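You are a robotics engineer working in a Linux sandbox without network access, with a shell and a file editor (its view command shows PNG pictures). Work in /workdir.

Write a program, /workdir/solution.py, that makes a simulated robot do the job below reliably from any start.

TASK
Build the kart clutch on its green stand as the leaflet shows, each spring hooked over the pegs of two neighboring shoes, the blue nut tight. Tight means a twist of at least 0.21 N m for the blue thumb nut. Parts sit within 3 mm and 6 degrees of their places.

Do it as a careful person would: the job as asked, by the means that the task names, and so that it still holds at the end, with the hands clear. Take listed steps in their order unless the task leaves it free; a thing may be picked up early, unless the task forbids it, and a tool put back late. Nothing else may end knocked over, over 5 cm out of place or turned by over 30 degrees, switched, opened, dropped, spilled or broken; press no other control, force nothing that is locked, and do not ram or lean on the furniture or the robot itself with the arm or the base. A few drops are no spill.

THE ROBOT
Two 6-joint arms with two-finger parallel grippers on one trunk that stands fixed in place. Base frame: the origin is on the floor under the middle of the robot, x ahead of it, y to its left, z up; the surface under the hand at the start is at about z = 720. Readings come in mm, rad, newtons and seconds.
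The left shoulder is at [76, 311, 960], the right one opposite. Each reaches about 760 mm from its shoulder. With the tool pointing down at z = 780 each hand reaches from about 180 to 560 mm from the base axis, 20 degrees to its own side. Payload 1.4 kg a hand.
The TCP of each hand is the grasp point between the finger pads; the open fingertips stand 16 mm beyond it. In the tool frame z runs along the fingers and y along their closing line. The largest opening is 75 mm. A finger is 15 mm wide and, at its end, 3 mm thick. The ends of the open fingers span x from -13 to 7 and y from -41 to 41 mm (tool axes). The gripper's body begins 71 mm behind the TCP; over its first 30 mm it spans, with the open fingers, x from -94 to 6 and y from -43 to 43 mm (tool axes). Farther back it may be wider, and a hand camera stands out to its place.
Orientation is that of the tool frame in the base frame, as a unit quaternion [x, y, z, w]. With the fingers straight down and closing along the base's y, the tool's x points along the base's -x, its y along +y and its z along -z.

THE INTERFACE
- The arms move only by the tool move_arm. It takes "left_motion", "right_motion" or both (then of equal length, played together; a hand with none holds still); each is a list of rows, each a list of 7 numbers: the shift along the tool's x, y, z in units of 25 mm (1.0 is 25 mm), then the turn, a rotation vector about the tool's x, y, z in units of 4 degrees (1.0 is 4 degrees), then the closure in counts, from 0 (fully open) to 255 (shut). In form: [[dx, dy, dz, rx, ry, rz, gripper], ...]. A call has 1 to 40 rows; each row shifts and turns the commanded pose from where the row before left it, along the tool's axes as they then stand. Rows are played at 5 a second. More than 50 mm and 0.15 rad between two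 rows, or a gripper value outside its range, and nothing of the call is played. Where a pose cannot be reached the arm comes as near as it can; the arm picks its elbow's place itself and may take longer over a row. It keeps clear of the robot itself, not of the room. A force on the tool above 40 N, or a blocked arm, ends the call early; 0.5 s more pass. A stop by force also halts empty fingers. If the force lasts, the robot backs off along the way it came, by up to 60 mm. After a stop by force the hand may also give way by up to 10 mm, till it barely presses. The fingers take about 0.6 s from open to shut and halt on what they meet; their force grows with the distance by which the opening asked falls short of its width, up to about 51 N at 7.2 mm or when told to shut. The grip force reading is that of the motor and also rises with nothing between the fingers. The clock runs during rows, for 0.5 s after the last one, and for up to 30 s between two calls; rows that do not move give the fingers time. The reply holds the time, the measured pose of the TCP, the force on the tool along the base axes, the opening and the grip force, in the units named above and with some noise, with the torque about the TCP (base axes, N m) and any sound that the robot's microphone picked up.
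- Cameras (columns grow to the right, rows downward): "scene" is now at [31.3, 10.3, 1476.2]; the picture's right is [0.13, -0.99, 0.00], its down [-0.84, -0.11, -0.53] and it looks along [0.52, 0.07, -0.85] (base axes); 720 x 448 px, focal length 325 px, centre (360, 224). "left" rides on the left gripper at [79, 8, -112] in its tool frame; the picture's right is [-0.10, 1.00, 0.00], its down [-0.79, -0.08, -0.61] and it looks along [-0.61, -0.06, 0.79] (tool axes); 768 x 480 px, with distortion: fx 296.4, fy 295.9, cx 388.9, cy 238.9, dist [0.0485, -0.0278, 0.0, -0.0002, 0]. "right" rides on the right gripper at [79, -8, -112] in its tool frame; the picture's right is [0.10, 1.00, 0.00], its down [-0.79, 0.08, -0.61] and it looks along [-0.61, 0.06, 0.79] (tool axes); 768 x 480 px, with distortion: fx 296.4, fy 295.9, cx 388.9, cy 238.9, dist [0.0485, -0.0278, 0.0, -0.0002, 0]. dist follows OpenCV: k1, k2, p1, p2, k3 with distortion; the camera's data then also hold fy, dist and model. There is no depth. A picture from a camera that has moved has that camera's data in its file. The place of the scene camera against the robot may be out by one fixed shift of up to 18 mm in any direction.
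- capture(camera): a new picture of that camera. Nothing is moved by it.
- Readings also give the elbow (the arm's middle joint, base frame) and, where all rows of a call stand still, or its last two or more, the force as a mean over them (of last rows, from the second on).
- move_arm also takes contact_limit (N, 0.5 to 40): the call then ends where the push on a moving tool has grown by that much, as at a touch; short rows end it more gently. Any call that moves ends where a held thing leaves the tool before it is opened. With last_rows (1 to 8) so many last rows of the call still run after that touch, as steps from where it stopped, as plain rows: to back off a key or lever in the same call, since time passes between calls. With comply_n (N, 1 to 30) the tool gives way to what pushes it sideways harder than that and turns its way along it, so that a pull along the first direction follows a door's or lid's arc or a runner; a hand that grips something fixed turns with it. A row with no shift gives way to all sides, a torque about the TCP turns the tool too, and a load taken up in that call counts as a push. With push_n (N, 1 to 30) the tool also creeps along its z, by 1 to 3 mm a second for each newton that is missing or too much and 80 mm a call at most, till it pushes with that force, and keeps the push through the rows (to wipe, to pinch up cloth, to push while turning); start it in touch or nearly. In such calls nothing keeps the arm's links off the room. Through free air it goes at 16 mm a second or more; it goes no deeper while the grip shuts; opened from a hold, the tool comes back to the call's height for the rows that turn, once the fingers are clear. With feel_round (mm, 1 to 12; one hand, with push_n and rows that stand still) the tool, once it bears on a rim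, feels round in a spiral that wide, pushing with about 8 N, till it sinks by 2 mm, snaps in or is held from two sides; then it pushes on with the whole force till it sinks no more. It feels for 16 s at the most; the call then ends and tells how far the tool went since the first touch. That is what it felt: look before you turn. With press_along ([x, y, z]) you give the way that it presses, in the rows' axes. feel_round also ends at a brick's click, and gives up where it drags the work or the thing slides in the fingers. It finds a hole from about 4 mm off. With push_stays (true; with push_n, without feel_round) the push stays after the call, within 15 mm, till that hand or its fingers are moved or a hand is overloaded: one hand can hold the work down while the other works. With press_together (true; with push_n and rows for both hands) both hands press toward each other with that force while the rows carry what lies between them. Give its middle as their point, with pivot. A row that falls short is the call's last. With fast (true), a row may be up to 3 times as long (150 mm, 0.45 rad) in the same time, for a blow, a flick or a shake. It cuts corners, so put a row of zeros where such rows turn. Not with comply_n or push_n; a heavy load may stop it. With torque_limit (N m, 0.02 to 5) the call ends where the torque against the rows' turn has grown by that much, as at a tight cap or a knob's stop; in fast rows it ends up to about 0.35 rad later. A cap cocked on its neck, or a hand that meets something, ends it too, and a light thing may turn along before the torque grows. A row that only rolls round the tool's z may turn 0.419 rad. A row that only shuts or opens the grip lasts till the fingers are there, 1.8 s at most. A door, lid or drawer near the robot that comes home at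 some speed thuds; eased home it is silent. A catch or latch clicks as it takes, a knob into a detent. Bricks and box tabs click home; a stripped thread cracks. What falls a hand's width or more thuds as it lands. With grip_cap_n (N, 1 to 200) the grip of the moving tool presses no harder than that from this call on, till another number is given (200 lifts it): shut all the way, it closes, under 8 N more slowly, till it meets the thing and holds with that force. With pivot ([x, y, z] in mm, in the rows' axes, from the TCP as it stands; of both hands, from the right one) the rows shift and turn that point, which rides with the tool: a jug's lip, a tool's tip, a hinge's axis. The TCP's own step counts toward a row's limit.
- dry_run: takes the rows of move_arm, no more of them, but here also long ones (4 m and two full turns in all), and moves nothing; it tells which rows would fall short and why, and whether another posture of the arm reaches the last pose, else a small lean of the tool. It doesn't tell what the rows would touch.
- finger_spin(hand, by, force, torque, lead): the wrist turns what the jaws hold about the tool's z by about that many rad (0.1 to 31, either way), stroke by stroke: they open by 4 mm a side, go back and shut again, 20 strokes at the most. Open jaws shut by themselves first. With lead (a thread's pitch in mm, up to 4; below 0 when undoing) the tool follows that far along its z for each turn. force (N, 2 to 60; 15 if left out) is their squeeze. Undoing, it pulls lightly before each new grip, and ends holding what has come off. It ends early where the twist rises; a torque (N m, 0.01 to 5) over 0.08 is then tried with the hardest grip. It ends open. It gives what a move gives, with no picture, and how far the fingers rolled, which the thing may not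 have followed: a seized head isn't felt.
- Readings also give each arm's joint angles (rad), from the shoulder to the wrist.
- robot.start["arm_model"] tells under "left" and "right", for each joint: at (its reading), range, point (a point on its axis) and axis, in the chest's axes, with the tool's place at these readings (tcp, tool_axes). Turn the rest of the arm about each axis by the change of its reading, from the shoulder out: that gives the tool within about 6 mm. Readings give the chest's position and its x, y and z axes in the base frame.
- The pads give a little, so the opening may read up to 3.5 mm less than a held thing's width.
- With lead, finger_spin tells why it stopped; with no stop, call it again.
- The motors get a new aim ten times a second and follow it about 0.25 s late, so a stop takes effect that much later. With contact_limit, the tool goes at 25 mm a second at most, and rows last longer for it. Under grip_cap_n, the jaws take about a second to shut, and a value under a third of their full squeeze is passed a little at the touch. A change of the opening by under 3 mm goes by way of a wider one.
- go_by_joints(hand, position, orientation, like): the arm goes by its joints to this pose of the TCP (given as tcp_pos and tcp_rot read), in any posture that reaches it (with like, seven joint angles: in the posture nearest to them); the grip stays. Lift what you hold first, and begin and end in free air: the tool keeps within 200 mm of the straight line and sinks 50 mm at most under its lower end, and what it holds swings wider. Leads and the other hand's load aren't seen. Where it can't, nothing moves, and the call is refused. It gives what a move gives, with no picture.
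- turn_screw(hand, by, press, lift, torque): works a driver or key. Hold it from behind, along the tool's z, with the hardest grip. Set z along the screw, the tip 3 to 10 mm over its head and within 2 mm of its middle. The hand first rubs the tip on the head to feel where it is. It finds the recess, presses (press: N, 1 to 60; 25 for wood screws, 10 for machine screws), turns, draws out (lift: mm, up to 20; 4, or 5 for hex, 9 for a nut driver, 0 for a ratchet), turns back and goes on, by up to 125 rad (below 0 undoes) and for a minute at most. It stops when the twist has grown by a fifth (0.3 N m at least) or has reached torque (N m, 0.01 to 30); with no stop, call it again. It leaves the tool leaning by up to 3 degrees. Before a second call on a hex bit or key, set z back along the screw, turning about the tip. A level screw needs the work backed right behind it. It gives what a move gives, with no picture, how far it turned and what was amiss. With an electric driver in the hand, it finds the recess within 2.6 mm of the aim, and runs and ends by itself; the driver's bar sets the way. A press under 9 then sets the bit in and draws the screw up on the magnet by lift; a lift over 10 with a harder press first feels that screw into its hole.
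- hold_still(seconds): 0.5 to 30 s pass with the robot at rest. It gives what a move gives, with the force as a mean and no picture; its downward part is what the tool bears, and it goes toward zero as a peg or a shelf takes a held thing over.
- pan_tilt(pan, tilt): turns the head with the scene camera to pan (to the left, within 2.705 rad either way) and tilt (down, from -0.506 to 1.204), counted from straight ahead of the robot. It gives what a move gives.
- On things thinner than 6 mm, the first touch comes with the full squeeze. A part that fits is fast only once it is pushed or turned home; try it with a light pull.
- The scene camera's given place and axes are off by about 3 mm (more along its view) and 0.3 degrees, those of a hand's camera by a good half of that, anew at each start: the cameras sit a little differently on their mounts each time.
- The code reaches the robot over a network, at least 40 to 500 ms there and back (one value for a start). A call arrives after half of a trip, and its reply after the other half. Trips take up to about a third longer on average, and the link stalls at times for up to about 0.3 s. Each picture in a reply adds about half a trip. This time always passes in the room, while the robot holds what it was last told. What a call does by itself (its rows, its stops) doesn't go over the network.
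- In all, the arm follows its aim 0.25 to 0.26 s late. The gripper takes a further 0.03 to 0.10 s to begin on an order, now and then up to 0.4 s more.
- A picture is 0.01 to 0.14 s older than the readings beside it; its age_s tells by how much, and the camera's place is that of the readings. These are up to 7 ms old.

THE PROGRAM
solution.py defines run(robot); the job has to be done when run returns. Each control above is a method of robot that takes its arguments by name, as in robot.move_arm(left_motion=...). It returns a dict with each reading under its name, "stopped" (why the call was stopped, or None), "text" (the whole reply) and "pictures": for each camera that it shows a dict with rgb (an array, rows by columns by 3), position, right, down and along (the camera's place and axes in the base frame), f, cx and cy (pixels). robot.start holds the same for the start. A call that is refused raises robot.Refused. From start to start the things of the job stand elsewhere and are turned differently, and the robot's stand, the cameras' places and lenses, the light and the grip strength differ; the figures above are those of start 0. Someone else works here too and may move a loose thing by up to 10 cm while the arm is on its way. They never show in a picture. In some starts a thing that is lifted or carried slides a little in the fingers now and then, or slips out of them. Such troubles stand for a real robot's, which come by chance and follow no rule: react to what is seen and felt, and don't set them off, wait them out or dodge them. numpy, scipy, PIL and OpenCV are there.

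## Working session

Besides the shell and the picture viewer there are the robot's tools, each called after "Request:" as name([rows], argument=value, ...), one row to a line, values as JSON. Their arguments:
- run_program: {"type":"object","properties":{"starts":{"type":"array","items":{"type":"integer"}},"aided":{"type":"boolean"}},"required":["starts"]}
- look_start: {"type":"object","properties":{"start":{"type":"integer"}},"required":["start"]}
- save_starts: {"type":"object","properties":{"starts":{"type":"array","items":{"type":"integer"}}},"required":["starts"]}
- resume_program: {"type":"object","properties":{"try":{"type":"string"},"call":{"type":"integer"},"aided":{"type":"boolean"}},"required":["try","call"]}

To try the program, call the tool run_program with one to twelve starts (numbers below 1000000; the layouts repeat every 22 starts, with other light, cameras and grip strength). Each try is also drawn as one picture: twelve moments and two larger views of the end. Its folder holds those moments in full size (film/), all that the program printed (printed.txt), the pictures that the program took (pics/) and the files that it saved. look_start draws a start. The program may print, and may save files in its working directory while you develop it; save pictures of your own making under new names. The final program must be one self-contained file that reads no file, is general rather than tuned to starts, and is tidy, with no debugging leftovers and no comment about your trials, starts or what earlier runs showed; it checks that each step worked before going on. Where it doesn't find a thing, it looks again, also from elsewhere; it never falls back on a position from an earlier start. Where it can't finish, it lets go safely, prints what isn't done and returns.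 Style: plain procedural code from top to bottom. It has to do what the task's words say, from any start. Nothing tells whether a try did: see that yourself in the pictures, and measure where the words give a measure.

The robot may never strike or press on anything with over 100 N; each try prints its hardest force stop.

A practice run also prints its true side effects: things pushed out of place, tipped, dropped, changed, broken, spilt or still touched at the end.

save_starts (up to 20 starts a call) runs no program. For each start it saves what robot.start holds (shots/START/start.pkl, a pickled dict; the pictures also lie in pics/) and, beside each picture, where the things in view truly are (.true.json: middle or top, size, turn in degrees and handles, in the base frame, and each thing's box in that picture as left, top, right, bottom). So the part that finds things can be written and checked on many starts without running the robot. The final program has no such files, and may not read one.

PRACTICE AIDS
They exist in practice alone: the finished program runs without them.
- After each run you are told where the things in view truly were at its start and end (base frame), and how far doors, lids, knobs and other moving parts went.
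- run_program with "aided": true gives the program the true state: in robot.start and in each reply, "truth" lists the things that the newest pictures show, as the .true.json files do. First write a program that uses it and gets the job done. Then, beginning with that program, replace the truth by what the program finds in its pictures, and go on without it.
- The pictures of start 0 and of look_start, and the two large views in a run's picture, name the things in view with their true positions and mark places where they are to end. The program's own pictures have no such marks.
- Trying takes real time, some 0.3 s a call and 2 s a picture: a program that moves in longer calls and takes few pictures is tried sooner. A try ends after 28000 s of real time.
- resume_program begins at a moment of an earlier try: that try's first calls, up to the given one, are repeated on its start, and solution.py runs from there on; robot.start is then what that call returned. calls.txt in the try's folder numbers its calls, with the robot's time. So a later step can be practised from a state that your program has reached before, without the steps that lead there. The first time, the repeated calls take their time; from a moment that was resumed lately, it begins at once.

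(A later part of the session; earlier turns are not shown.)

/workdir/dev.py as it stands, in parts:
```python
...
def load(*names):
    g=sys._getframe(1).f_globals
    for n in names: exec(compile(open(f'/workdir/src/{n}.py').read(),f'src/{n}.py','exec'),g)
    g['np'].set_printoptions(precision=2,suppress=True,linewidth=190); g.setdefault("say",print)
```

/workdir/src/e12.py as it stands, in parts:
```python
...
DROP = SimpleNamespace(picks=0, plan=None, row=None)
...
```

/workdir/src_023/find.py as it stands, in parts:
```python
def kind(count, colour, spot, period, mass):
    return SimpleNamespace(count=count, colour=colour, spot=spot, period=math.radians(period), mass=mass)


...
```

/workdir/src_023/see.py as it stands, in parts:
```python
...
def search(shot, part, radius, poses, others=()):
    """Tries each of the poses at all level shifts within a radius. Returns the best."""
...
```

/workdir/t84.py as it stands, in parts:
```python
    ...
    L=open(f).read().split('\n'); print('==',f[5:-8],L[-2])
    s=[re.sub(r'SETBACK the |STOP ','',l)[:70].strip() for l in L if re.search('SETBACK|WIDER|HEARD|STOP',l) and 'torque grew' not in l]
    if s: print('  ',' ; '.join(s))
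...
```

Request:
run_program(starts=[110,111,113,115,116,117,119,122,124,125,126,129], aided=true)

```text
start 110: the program ran to its end; ended at 2273 s after 918 calls; force stops 0; side effects: none; picture: runs/025_start110/film.png
truly, at the start (base frame, mm): black spacer middle [645.0, 170.0, 724.0], turned 79.0 degrees; drive plate middle [281.0, 117.0, 729.0], turned 153.0 degrees; clutch shoe middle [203.0, -167.0, 732.0], turned 162.0 degrees; brass weight middle [593.0, 62.0, 732.0], turned 81.0 degrees; red spring middle [415.0, -314.0, 735.0], turned -57.0 degrees; clutch shoe middle [645.0, -75.0, 732.0], turned -12.0 degrees; red spring middle [457.0, -287.0, 735.0], turned -57.0 degrees; clutch shoe middle [670.0, 49.0, 732.0], turned -151.0 degrees; brass weight middle [371.0, -28.0, 732.0], turned 152.0 degrees; red spring middle [499.0, -260.0, 735.0], turned -57.0 degrees; clutch shoe middle [459.0, -47.0, 732.0], turned 73.0 degrees; red spring middle [541.0, -233.0, 735.0], turned -57.0 degrees; bronze bush middle [633.0, 437.0, 740.0], turned -106.0 degrees; gold grease guard middle [514.0, 549.0, 725.0], turned 106.0 degrees; clutch drum middle [504.0, 274.0, 745.0], turned -1.0 degrees; thrust washer middle [504.0, -314.0, 733.0], turned -57.0 degrees
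truly, at the end (base frame, mm): drive plate middle [460.0, 100.0, 767.0], turned -94.0 degrees; clutch drum middle [461.0, 100.0, 789.0], turned -22.0 degrees; thrust washer middle [460.0, 99.0, 816.0], turned -21.0 degrees; blue thumb nut middle [460.0, 100.0, 826.0], turned 64.0 degrees; parts board middle [478.0, -273.0, 727.0], turned -57.0 degrees
The clutch is built and the nut is tight.

start 111: the program ran to its end; ended at 507 s after 198 calls; force stops 0; side effects: none; picture: runs/025_start111/film.png
truly, at the start (base frame, mm): black spacer middle [482.0, 612.0, 724.0], turned 101.0 degrees; drive plate middle [563.0, 323.0, 729.0], turned 25.0 degrees; clutch shoe middle [518.0, -308.0, 732.0], turned 53.0 degrees; brass weight middle [361.0, 86.0, 732.0], turned 114.0 degrees; red spring middle [435.0, -167.0, 735.0], turned -97.0 degrees; clutch shoe middle [320.0, -154.0, 732.0], turned 0.0 degrees; brass weight middle [390.0, -186.0, 725.0], turned 82.0 degrees; red spring middle [484.0, -173.0, 735.0], turned -97.0 degrees; clutch shoe middle [414.0, 1.0, 732.0], turned -7.0 degrees; brass weight middle [601.0, -232.0, 736.0], turned -168.0 degrees; red spring middle [534.0, -179.0, 735.0], turned -97.0 degrees; clutch shoe middle [521.0, -1.0, 732.0], turned -84.0 degrees; brass weight middle [695.0, -249.0, 732.0], turned -94.0 degrees; red spring middle [583.0, -186.0, 735.0], turned -97.0 degrees; bronze bush middle [282.0, 535.0, 740.0], turned -161.0 degrees; gold grease guard middle [498.0, 461.0, 725.0], turned 81.0 degrees
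truly, at the end (base frame, mm): black spacer middle [460.0, 150.0, 754.0], turned 54.0 degrees; drive plate middle [462.0, 150.0, 819.0], turned -91.0 degrees; clutch shoe middle [518.0, -308.0, 732.0], turned 53.0 degrees; brass weight middle [361.0, 86.0, 732.0], turned 114.0 degrees; red spring middle [435.0, -167.0, 735.0], turned -97.0 degrees; clutch shoe middle [320.0, -154.0, 732.0], turned 0.0 degrees; brass weight middle [390.0, -186.0, 725.0], turned 82.0 degrees; red spring middle [484.0, -173.0, 735.0], turned -97.0 degrees; clutch shoe middle [414.0, 1.0, 732.0], turned -7.0 degrees; clutch shoe middle [521.0, -1.0, 732.0], turned -84.0 degrees; bronze bush middle [282.0, 535.0, 740.0], turned -161.0 degrees; gold grease guard middle [498.0, 461.0, 725.0], turned 81.0 degrees; clutch drum middle [618.0, 135.0, 745.0], turned 132.0 degrees; blue thumb nut middle [423.0, 340.0, 728.0], turned 27.0 degrees; parts board middle [509.0, -176.0, 727.0], turned -97.0 degrees

start 113: the program ran to its end; ended at 829 s after 323 calls; force stops 0; side effects: none; picture: runs/025_start113/film.png
truly, at the start (base frame, mm): black spacer middle [611.0, 70.0, 724.0], turned -165.0 degrees; drive plate middle [314.0, 142.0, 729.0], turned 76.0 degrees; clutch shoe middle [645.0, -327.0, 732.0], turned -7.0 degrees; brass weight middle [591.0, -392.0, 732.0], turned -136.0 degrees; red spring middle [362.0, -288.0, 735.0], turned -91.0 degrees; clutch shoe middle [617.0, -153.0, 732.0], turned 160.0 degrees; brass weight middle [567.0, -98.0, 732.0], turned 19.0 degrees; red spring middle [412.0, -288.0, 735.0], turned -91.0 degrees; clutch shoe middle [510.0, 191.0, 732.0], turned -9.0 degrees; brass weight middle [501.0, -404.0, 732.0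], turned 50.0 degrees; red spring middle [462.0, -289.0, 735.0], turned -91.0 degrees; clutch shoe middle [353.0, -155.0, 732.0], turned -51.0 degrees; brass weight middle [446.0, -131.0, 732.0], turned -17.0 degrees; red spring middle [512.0, -290.0, 735.0], turned -91.0 degrees; bronze bush middle [376.0, 351.0, 740.0], turned 49.0 degrees; gold grease guard middle [469.0, 475.0, 725.0], turned -69.0 degrees
truly, at the end (base frame, mm): drive plate middle [460.0, 50.0, 767.0], turned -87.0 degrees; clutch shoe middle [458.0, 83.0, 775.0], turned 93.0 degrees; brass weight middle [591.0, -392.0, 732.0], turned -136.0 degrees; red spring middle [362.0, -288.0, 735.0], turned -91.0 degrees; clutch shoe middle [197.0, 15.0, 729.0], turned -31.0 degrees; red spring middle [412.0, -289.0, 735.0], turned -91.0 degrees; clutch shoe middle [462.0, 17.0, 775.0], turned -87.0 degrees; brass weight middle [501.0, -404.0, 732.0], turned 50.0 degrees; red spring middle [462.0, -290.0, 735.0], turned -91.0 degrees; clutch shoe middle [427.0, 48.0, 775.0], turned -177.0 degrees; red spring middle [512.0, -291.0, 735.0], turned -91.0 degrees; bronze bush middle [376.0, 351.0, 740.0], turned 49.0 degrees; gold grease guard middle [469.0, 475.0, 725.0], turned -69.0 degrees; clutch drum middle [562.0, 304.0, 745.0], turned -95.0 degrees; thrust washer middle [436.0, -337.0, 733.0], turned -91.0 degrees; blue thumb nut middle [269.0, 371.0, 728.0], turned -59.0 degrees
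Stopped, because the shoe is not where it was. Not done: shoe, weight, spring, bush, guard, drum, washer, nut, tightening.

start 115: the program ran to its end; ended at 555 s after 195 calls; force stops 0; side effects: none; picture: runs/025_start115/film.png
truly, at the start (base frame, mm): black spacer middle [424.0, 318.0, 724.0], turned -102.0 degrees; drive plate middle [295.0, 138.0, 729.0], turned -157.0 degrees; clutch shoe middle [443.0, -108.0, 732.0], turned 66.0 degrees; brass weight middle [616.0, -151.0, 732.0], turned -26.0 degrees; red spring middle [415.0, -295.0, 735.0], turned -90.0 degrees; clutch shoe middle [435.0, -446.0, 732.0], turned 164.0 degrees; brass weight middle [706.0, -368.0, 732.0], turned -20.0 degrees; red spring middle [465.0, -295.0, 735.0], turned -90.0 degrees; clutch shoe middle [580.0, -98.0, 732.0], turned 109.0 degrees; brass weight middle [619.0, -21.0, 732.0], turned 38.0 degrees; red spring middle [515.0, -295.0, 735.0], turned -90.0 degrees; clutch shoe middle [246.0, -241.0, 732.0], turned -148.0 degrees; brass weight middle [376.0, -118.0, 732.0], turned 139.0 degrees; red spring middle [565.0, -295.0, 735.0], turned -90.0 degrees; bronze bush middle [545.0, 1.0, 740.0], turned 87.0 degrees; gold grease guard middle [267.0, 340.0, 725.0], turned -109.0 degrees
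truly, at the end (base frame, mm): black spacer middle [460.0, 50.0, 754.0], turned -134.0 degrees; drive plate middle [340.0, 16.0, 729.0], turned -72.0 degrees; clutch shoe middle [443.0, -108.0, 732.0], turned 66.0 degrees; brass weight middle [616.0, -151.0, 732.0], turned -26.0 degrees; red spring middle [415.0, -295.0, 735.0], turned -90.0 degrees; brass weight middle [706.0, -368.0, 732.0], turned -20.0 degrees; clutch shoe middle [580.0, -98.0, 732.0], turned 109.0 degrees; brass weight middle [619.0, -21.0, 732.0], turned 38.0 degrees; clutch shoe middle [246.0, -241.0, 732.0], turned -148.0 degrees; brass weight middle [376.0, -118.0, 732.0], turned 139.0 degrees; red spring middle [565.0, -295.0, 735.0], turned -90.0 degrees; bronze bush middle [545.0, 1.0, 740.0], turned 87.0 degrees; gold grease guard middle [267.0, 340.0, 725.0], turned -109.0 degrees; clutch drum middle [610.0, 178.0, 745.0], turned -137.0 degrees; blue thumb nut middle [446.0, 391.0, 728.0], turned 60.0 degrees; parts board middle [490.0, -295.0, 727.0], turned -90.0 degrees

start 116: the program ran to its end; ended at 550 s after 232 calls; force stops 0; side effects: none; picture: runs/025_start116/film.png
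truly, at the start (base frame, mm): black spacer middle [552.0, 54.0, 724.0], turned 164.0 degrees; drive plate middle [244.0, 328.0, 729.0], turned 105.0 degrees; clutch shoe middle [308.0, -73.0, 732.0], turned 51.0 degrees; brass weight middle [538.0, -251.0, 736.0], turned 89.0 degrees; red spring middle [388.0, -246.0, 735.0], turned -70.0 degrees; clutch shoe middle [326.0, 183.0, 732.0], turned -66.0 degrees; brass weight middle [457.0, -77.0, 732.0], turned -111.0 degrees; red spring middle [435.0, -229.0, 735.0], turned -70.0 degrees; clutch shoe middle [405.0, 27.0, 732.0], turned 110.0 degrees; red spring middle [482.0, -213.0, 735.0], turned -70.0 degrees; clutch shoe middle [608.0, -31.0, 732.0], turned 42.0 degrees; brass weight middle [513.0, -65.0, 732.0], turned -25.0 degrees; red spring middle [529.0, -196.0, 735.0], turned -70.0 degrees; bronze bush middle [310.0, 552.0, 740.0], turned 61.0 degrees; gold grease guard middle [540.0, 475.0, 725.0], turned 112.0 degrees; clutch drum middle [472.0, 290.0, 745.0], turned 52.0 degrees
truly, at the end (base frame, mm): drive plate middle [460.0, 150.0, 767.0], turned -88.0 degrees; clutch shoe middle [459.0, 183.0, 775.0], turned 93.0 degrees; brass weight middle [539.0, -253.0, 736.0], turned 88.0 degrees; red spring middle [389.0, -247.0, 735.0], turned -71.0 degrees; clutch shoe middle [502.0, -108.0, 729.0], turned -161.0 degrees; brass weight middle [457.0, -77.0, 732.0], turned -111.0 degrees; red spring middle [436.0, -231.0, 735.0], turned -71.0 degrees; clutch shoe middle [427.0, 148.0, 775.0], turned -178.0 degrees; brass weight middle [698.0, -162.0, 732.0], turned 111.0 degrees; red spring middle [483.0, -214.0, 735.0], turned -71.0 degrees; clutch shoe middle [461.0, 117.0, 775.0], turned -87.0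 degrees; bronze bush middle [310.0, 552.0, 740.0], turned 61.0 degrees; gold grease guard middle [540.0, 475.0, 725.0], turned 112.0 degrees; clutch drum middle [472.0, 290.0, 745.0], turned 52.0 degrees; thrust washer middle [475.0, -268.0, 733.0], turned -71.0 degrees; blue thumb nut middle [348.0, 627.0, 728.0], turned 72.0 degrees
Stopped, because the shoe is not where it was. Not done: shoe, weight, spring, bush, guard, drum, washer, nut, tightening.

start 117: the program ran to its end; ended at 1956 s after 758 calls; force stops 0; side effects: none; picture: runs/025_start117/film.png
truly, at the start (base frame, mm): black spacer middle [366.0, 376.0, 724.0], turned 78.0 degrees; drive plate middle [516.0, -73.0, 729.0], turned -6.0 degrees; clutch shoe middle [638.0, -199.0, 732.0], turned -68.0 degrees; brass weight middle [703.0, -37.0, 732.0], turned 66.0 degrees; red spring middle [406.0, -250.0, 735.0], turned -90.0 degrees; clutch shoe middle [358.0, -135.0, 732.0], turned -169.0 degrees; red spring middle [456.0, -251.0, 735.0], turned -90.0 degrees; clutch shoe middle [470.0, -407.0, 732.0], turned 54.0 degrees; brass weight middle [521.0, -159.0, 732.0], turned 39.0 degrees; red spring middle [506.0, -251.0, 735.0], turned -90.0 degrees; clutch shoe middle [551.0, 119.0, 732.0], turned -174.0 degrees; brass weight middle [440.0, -70.0, 732.0], turned -28.0 degrees; red spring middle [556.0, -251.0, 735.0], turned -90.0 degrees; bronze bush middle [352.0, 63.0, 740.0], turned -113.0 degrees; gold grease guard middle [437.0, 273.0, 725.0], turned -60.0 degrees; clutch drum middle [648.0, 84.0, 745.0], turned -12.0 degrees
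truly, at the end (base frame, mm): drive plate middle [460.0, 100.0, 767.0], turned -90.0 degrees; clutch shoe middle [493.0, 100.0, 775.0], turned -1.0 degrees; brass weight middle [472.0, 67.0, 791.0], turned 38.0 degrees; red spring middle [406.0, -250.0, 735.0], turned -90.0 degrees; clutch shoe middle [460.0, 133.0, 775.0], turned 90.0 degrees; red spring middle [456.0, -251.0, 735.0], turned -90.0 degrees; clutch shoe middle [460.0, 67.0, 775.0], turned -92.0 degrees; brass weight middle [489.0, 92.0, 784.0], turned -75.0 degrees; red spring middle [506.0, -251.0, 735.0], turned -90.0 degrees; clutch shoe middle [427.0, 100.0, 775.0], turned -180.0 degrees; red spring middle [556.0, -251.0, 735.0], turned -90.0 degrees; bronze bush middle [376.0, -21.0, 740.0], turned -112.0 degrees; gold grease guard middle [437.0, 273.0, 725.0], turned -60.0 degrees; clutch drum middle [648.0, 84.0, 745.0], turned -12.0 degrees; thrust washer middle [481.0, -299.0, 733.0], turned -90.0 degrees; blue thumb nut middle [486.0, 445.0, 728.0], turned 71.0 degrees
Stopped, because the weight is not where it was. Not done: weight, spring, bush, guard, drum, washer, nut, tightening.

start 119: the program ran to its end; ended at 677 s after 302 calls; force stops 0; side effects: none; picture: runs/025_start119/film.png
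truly, at the start (base frame, mm): black spacer middle [316.0, 32.0, 724.0], turned 10.0 degrees; drive plate middle [466.0, 211.0, 729.0], turned -76.0 degrees; clutch shoe middle [296.0, -192.0, 732.0], turned 88.0 degrees; brass weight middle [502.0, -225.0, 732.0], turned -75.0 degrees; red spring middle [415.0, -345.0, 735.0], turned -90.0 degrees; clutch shoe middle [573.0, -201.0, 732.0], turned -40.0 degrees; brass weight middle [600.0, -256.0, 732.0], turned -97.0 degrees; red spring middle [465.0, -345.0, 735.0], turned -90.0 degrees; clutch shoe middle [589.0, 65.0, 732.0], turned 108.0 degrees; brass weight middle [391.0, -138.0, 732.0], turned -88.0 degrees; red spring middle [515.0, -345.0, 735.0], turned -90.0 degrees; clutch shoe middle [591.0, -89.0, 732.0], turned 107.0 degrees; brass weight middle [636.0, -247.0, 732.0], turned 91.0 degrees; red spring middle [565.0, -345.0, 735.0], turned -90.0 degrees; bronze bush middle [563.0, 125.0, 740.0], turned 75.0 degrees; gold grease guard middle [482.0, 463.0, 725.0], turned -146.0 degrees
truly, at the end (base frame, mm): drive plate middle [460.0, 0.0, 767.0], turned -88.0 degrees; clutch shoe middle [461.0, -33.0, 775.0], turned -88.0 degrees; brass weight middle [502.0, -225.0, 732.0], turned -75.0 degrees; red spring middle [415.0, -345.0, 735.0], turned -90.0 degrees; clutch shoe middle [426.0, -1.0, 775.0], turned -178.0 degrees; brass weight middle [600.0, -256.0, 732.0], turned -97.0 degrees; red spring middle [465.0, -345.0, 735.0], turned -90.0 degrees; clutch shoe middle [634.0, 182.0, 729.0], turned -100.0 degrees; brass weight middle [391.0, -138.0, 732.0], turned -88.0 degrees; red spring middle [515.0, -345.0, 735.0], turned -90.0 degrees; clutch shoe middle [459.0, 33.0, 775.0], turned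 93.0 degrees; red spring middle [565.0, -345.0, 735.0], turned -90.0 degrees; bronze bush middle [563.0, 125.0, 740.0], turned 75.0 degrees; gold grease guard middle [482.0, 463.0, 725.0], turned -146.0 degrees; clutch drum middle [625.0, 278.0, 745.0], turned 49.0 degrees; thrust washer middle [490.0, -393.0, 733.0], turned -90.0 degrees
Stopped, because the shoe is not where it was. Not done: shoe, weight, spring, bush, guard, drum, washer, nut, tightening.

start 122: the program ran to its end; ended at 1125 s after 454 calls; force stops 0; side effects: none; picture: runs/025_start122/film.png
truly, at the start (base frame, mm): black spacer middle [377.0, 243.0, 724.0], turned 159.0 degrees; drive plate middle [390.0, 393.0, 729.0], turned -41.0 degrees; clutch shoe middle [245.0, 70.0, 732.0], turned 145.0 degrees; brass weight middle [437.0, 37.0, 732.0], turned 33.0 degrees; red spring middle [415.0, -195.0, 735.0], turned -90.0 degrees; clutch shoe middle [327.0, 102.0, 732.0], turned 46.0 degrees; brass weight middle [445.0, -81.0, 732.0], turned -123.0 degrees; red spring middle [465.0, -195.0, 735.0], turned -90.0 degrees; clutch shoe middle [565.0, -11.0, 732.0], turned 38.0 degrees; red spring middle [515.0, -195.0, 735.0], turned -90.0 degrees; clutch shoe middle [388.0, -331.0, 732.0], turned 26.0 degrees; brass weight middle [324.0, -126.0, 732.0], turned 30.0 degrees; red spring middle [565.0, -195.0, 735.0], turned -90.0 degrees; bronze bush middle [230.0, 136.0, 740.0], turned 13.0 degrees; gold grease guard middle [624.0, 332.0, 725.0], turned -13.0 degrees; clutch drum middle [625.0, 122.0, 745.0], turned 147.0 degrees
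truly, at the end (base frame, mm): drive plate middle [460.0, 150.0, 767.0], turned -87.0 degrees; clutch shoe middle [458.0, 183.0, 775.0], turned 91.0 degrees; brass weight middle [437.0, 37.0, 732.0], turned 33.0 degrees; red spring middle [415.0, -195.0, 735.0], turned -90.0 degrees; clutch shoe middle [427.0, 148.0, 775.0], turned -178.0 degrees; brass weight middle [445.0, -81.0, 732.0], turned -123.0 degrees; clutch shoe middle [493.0, 152.0, 775.0], turned 3.0 degrees; brass weight middle [677.0, -15.0, 732.0], turned 92.0 degrees; clutch shoe middle [461.0, 116.0, 775.0], turned -87.0 degrees; brass weight middle [324.0, -126.0, 732.0], turned 30.0 degrees; red spring middle [565.0, -195.0, 735.0], turned -90.0 degrees; bronze bush middle [230.0, 136.0, 740.0], turned 13.0 degrees; gold grease guard middle [624.0, 332.0, 725.0], turned -13.0 degrees; clutch drum middle [625.0, 122.0, 745.0], turned 147.0 degrees; blue thumb nut middle [465.0, 561.0, 728.0], turned 172.0 degrees; parts board middle [490.0, -195.0, 727.0], turned -90.0 degrees

start 124: the program ran to its end; ended at 840 s after 306 calls; force stops 0; side effects: none; picture: runs/025_start124/film.png
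truly, at the start (base frame, mm): black spacer middle [476.0, 109.0, 724.0], turned 142.0 degrees; drive plate middle [330.0, 251.0, 729.0], turned -66.0 degrees; clutch shoe middle [349.0, -195.0, 732.0], turned 153.0 degrees; brass weight middle [569.0, -286.0, 732.0], turned 112.0 degrees; red spring middle [325.0, -385.0, 735.0], turned -85.0 degrees; clutch shoe middle [542.0, -227.0, 732.0], turned 21.0 degrees; brass weight middle [628.0, -107.0, 732.0], turned 22.0 degrees; red spring middle [374.0, -381.0, 735.0], turned -85.0 degrees; clutch shoe middle [585.0, 72.0, 732.0], turned 43.0 degrees; brass weight middle [528.0, -156.0, 732.0], turned 18.0 degrees; red spring middle [424.0, -377.0, 735.0], turned -85.0 degrees; clutch shoe middle [761.0, -312.0, 732.0], turned -24.0 degrees; brass weight middle [405.0, -245.0, 732.0], turned -31.0 degrees; red spring middle [474.0, -372.0, 735.0], turned -85.0 degrees; bronze bush middle [329.0, 42.0, 740.0], turned 177.0 degrees; gold grease guard middle [585.0, 364.0, 725.0], turned 138.0 degrees
truly, at the end (base frame, mm): drive plate middle [460.0, 0.0, 767.0], turned -90.0 degrees; clutch shoe middle [466.0, -147.0, 729.0], turned -62.0 degrees; brass weight middle [569.0, -286.0, 732.0], turned 112.0 degrees; red spring middle [325.0, -385.0, 735.0], turned -85.0 degrees; clutch shoe middle [427.0, 0.0, 775.0], turned -179.0 degrees; brass weight middle [628.0, -107.0, 732.0], turned 22.0 degrees; red spring middle [374.0, -381.0, 735.0], turned -85.0 degrees; clutch shoe middle [618.0, 149.0, 734.0], turned -166.0 degrees; brass weight middle [528.0, -156.0, 732.0], turned 18.0 degrees; red spring middle [424.0, -377.0, 735.0], turned -85.0 degrees; clutch shoe middle [761.0, -312.0, 732.0], turned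 -24.0 degrees; brass weight middle [405.0, -245.0, 732.0], turned -31.0 degrees; bronze bush middle [329.0, 42.0, 740.0], turned 177.0 degrees; gold grease guard middle [585.0, 364.0, 725.0], turned 138.0 degrees; clutch drum middle [538.0, 202.0, 745.0], turned -3.0 degrees; thrust washer middle [403.0, -427.0, 733.0], turned -85.0 degrees

start 125: the program ran to its end; ended at 1386 s after 568 calls; force stops 0; side effects: none; picture: runs/025_start125/film.png
truly, at the start (base frame, mm): black spacer middle [434.0, 276.0, 724.0], turned -115.0 degrees; drive plate middle [303.0, 109.0, 729.0], turned -81.0 degrees; clutch shoe middle [372.0, -9.0, 732.0], turned -50.0 degrees; brass weight middle [284.0, -103.0, 732.0], turned -134.0 degrees; red spring middle [428.0, -237.0, 735.0], turned -93.0 degrees; clutch shoe middle [665.0, -107.0, 732.0], turned -143.0 degrees; brass weight middle [406.0, -97.0, 732.0], turned 35.0 degrees; red spring middle [478.0, -240.0, 735.0], turned -93.0 degrees; clutch shoe middle [211.0, -239.0, 732.0], turned 4.0 degrees; brass weight middle [521.0, -377.0, 732.0], turned 85.0 degrees; red spring middle [528.0, -243.0, 735.0], turned -93.0 degrees; clutch shoe middle [636.0, 37.0, 732.0], turned 63.0 degrees; red spring middle [578.0, -245.0, 735.0], turned -93.0 degrees; bronze bush middle [233.0, 220.0, 740.0], turned -147.0 degrees; gold grease guard middle [592.0, 427.0, 725.0], turned 123.0 degrees; clutch drum middle [591.0, 208.0, 745.0], turned -40.0 degrees
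truly, at the end (base frame, mm): drive plate middle [460.0, 100.0, 767.0], turned -90.0 degrees; clutch shoe middle [460.0, 66.0, 775.0], turned -91.0 degrees; red spring middle [428.0, -237.0, 735.0], turned -93.0 degrees; clutch shoe middle [460.0, 133.0, 775.0], turned 91.0 degrees; brass weight middle [452.0, 41.0, 737.0], turned -15.0 degrees; red spring middle [478.0, -240.0, 735.0], turned -93.0 degrees; clutch shoe middle [427.0, 99.0, 775.0], turned 180.0 degrees; brass weight middle [432.0, 87.0, 775.0], turned 132.0 degrees; red spring middle [528.0, -242.0, 735.0], turned -93.0 degrees; clutch shoe middle [494.0, 100.0, 775.0], turned 1.0 degrees; brass weight middle [472.0, 71.0, 775.0], turned -83.0 degrees; red spring middle [578.0, -245.0, 735.0], turned -93.0 degrees; bronze bush middle [233.0, 220.0, 740.0], turned -147.0 degrees; gold grease guard middle [592.0, 427.0, 725.0], turned 123.0 degrees; clutch drum middle [591.0, 208.0, 745.0], turned -40.0 degrees; thrust washer middle [501.0, -289.0, 733.0], turned -93.0 degrees
Stopped, because the weight is not where it was. Not done: weight, spring, bush, guard, drum, washer, nut, tightening.

start 126: the program ran to its end; ended at 2676 s after 1068 calls; force stops 1, the hardest at 40 N; side effects: none; picture: runs/025_start126/film.png
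truly, at the start (base frame, mm): black spacer middle [527.0, 349.0, 724.0], turned 28.0 degrees; drive plate middle [332.0, 196.0, 729.0], turned 25.0 degrees; clutch shoe middle [682.0, -82.0, 732.0], turned -105.0 degrees; brass weight middle [390.0, 22.0, 732.0], turned -158.0 degrees; red spring middle [460.0, -236.0, 735.0], turned -94.0 degrees; clutch shoe middle [445.0, -44.0, 732.0], turned 38.0 degrees; brass weight middle [482.0, -394.0, 732.0], turned 103.0 degrees; red spring middle [510.0, -240.0, 735.0], turned -94.0 degrees; clutch shoe middle [524.0, -101.0, 732.0], turned -161.0 degrees; red spring middle [560.0, -243.0, 735.0], turned -94.0 degrees; clutch shoe middle [315.0, -219.0, 732.0], turned 91.0 degrees; brass weight middle [603.0, 28.0, 732.0], turned -76.0 degrees; red spring middle [610.0, -246.0, 735.0], turned -94.0 degrees; bronze bush middle [440.0, 231.0, 740.0], turned -78.0 degrees; gold grease guard middle [508.0, 465.0, 725.0], turned -126.0 degrees; clutch drum middle [694.0, 95.0, 745.0], turned -113.0 degrees
truly, at the end (base frame, mm): drive plate middle [510.0, 100.0, 767.0], turned -91.0 degrees; bronze bush middle [510.0, 100.0, 795.0], turned -94.0 degrees; clutch drum middle [510.0, 100.0, 789.0], turned -111.0 degrees; thrust washer middle [510.0, 99.0, 816.0], turned -59.0 degrees; blue thumb nut middle [510.0, 100.0, 825.0], turned -85.0 degrees
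The clutch is built and the nut is tight.

start 129: the program ran to its end; ended at 1172 s after 410 calls; force stops 0; side effects: none; picture: runs/025_start129/film.png
truly, at the start (base frame, mm): black spacer middle [345.0, -71.0, 724.0], turned 140.0 degrees; drive plate middle [435.0, 153.0, 729.0], turned -52.0 degrees; clutch shoe middle [611.0, 24.0, 732.0], turned 86.0 degrees; brass weight middle [489.0, -159.0, 732.0], turned 108.0 degrees; red spring middle [388.0, -357.0, 735.0], turned -70.0 degrees; clutch shoe middle [317.0, -155.0, 732.0], turned 173.0 degrees; brass weight middle [658.0, -276.0, 732.0], turned -1.0 degrees; red spring middle [436.0, -340.0, 735.0], turned -70.0 degrees; clutch shoe middle [657.0, -170.0, 732.0], turned -121.0 degrees; brass weight middle [502.0, -489.0, 732.0], turned 74.0 degrees; red spring middle [483.0, -324.0, 735.0], turned -70.0 degrees; clutch shoe middle [663.0, -47.0, 732.0], turned 146.0 degrees; brass weight middle [548.0, -151.0, 732.0], turned -5.0 degrees; red spring middle [530.0, -307.0, 735.0], turned -70.0 degrees; bronze bush middle [322.0, 157.0, 740.0], turned -165.0 degrees; gold grease guard middle [468.0, 367.0, 725.0], turned -73.0 degrees
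truly, at the end (base frame, mm): black spacer middle [460.0, 0.0, 754.0], turned 121.0 degrees; drive plate middle [435.0, 153.0, 729.0], turned -52.0 degrees; clutch shoe middle [611.0, 24.0, 732.0], turned 86.0 degrees; red spring middle [392.0, -354.0, 735.0], turned -73.0 degrees; clutch shoe middle [317.0, -155.0, 732.0], turned 173.0 degrees; brass weight middle [658.0, -276.0, 732.0], turned -1.0 degrees; clutch shoe middle [657.0, -170.0, 732.0], turned -121.0 degrees; clutch shoe middle [663.0, -47.0, 732.0], turned 146.0 degrees; brass weight middle [548.0, -151.0, 732.0], turned -5.0 degrees; bronze bush middle [322.0, 157.0, 740.0], turned -165.0 degrees; gold grease guard middle [468.0, 367.0, 725.0], turned -73.0 degrees; clutch drum middle [652.0, 179.0, 745.0], turned 23.0 degrees; thrust washer middle [414.0, -187.0, 721.0], turned -23.0 degrees; blue thumb nut middle [252.0, 204.0, 728.0], turned 94.0 degrees; parts board middle [464.0, -332.0, 727.0], turned -74.0 degrees
```

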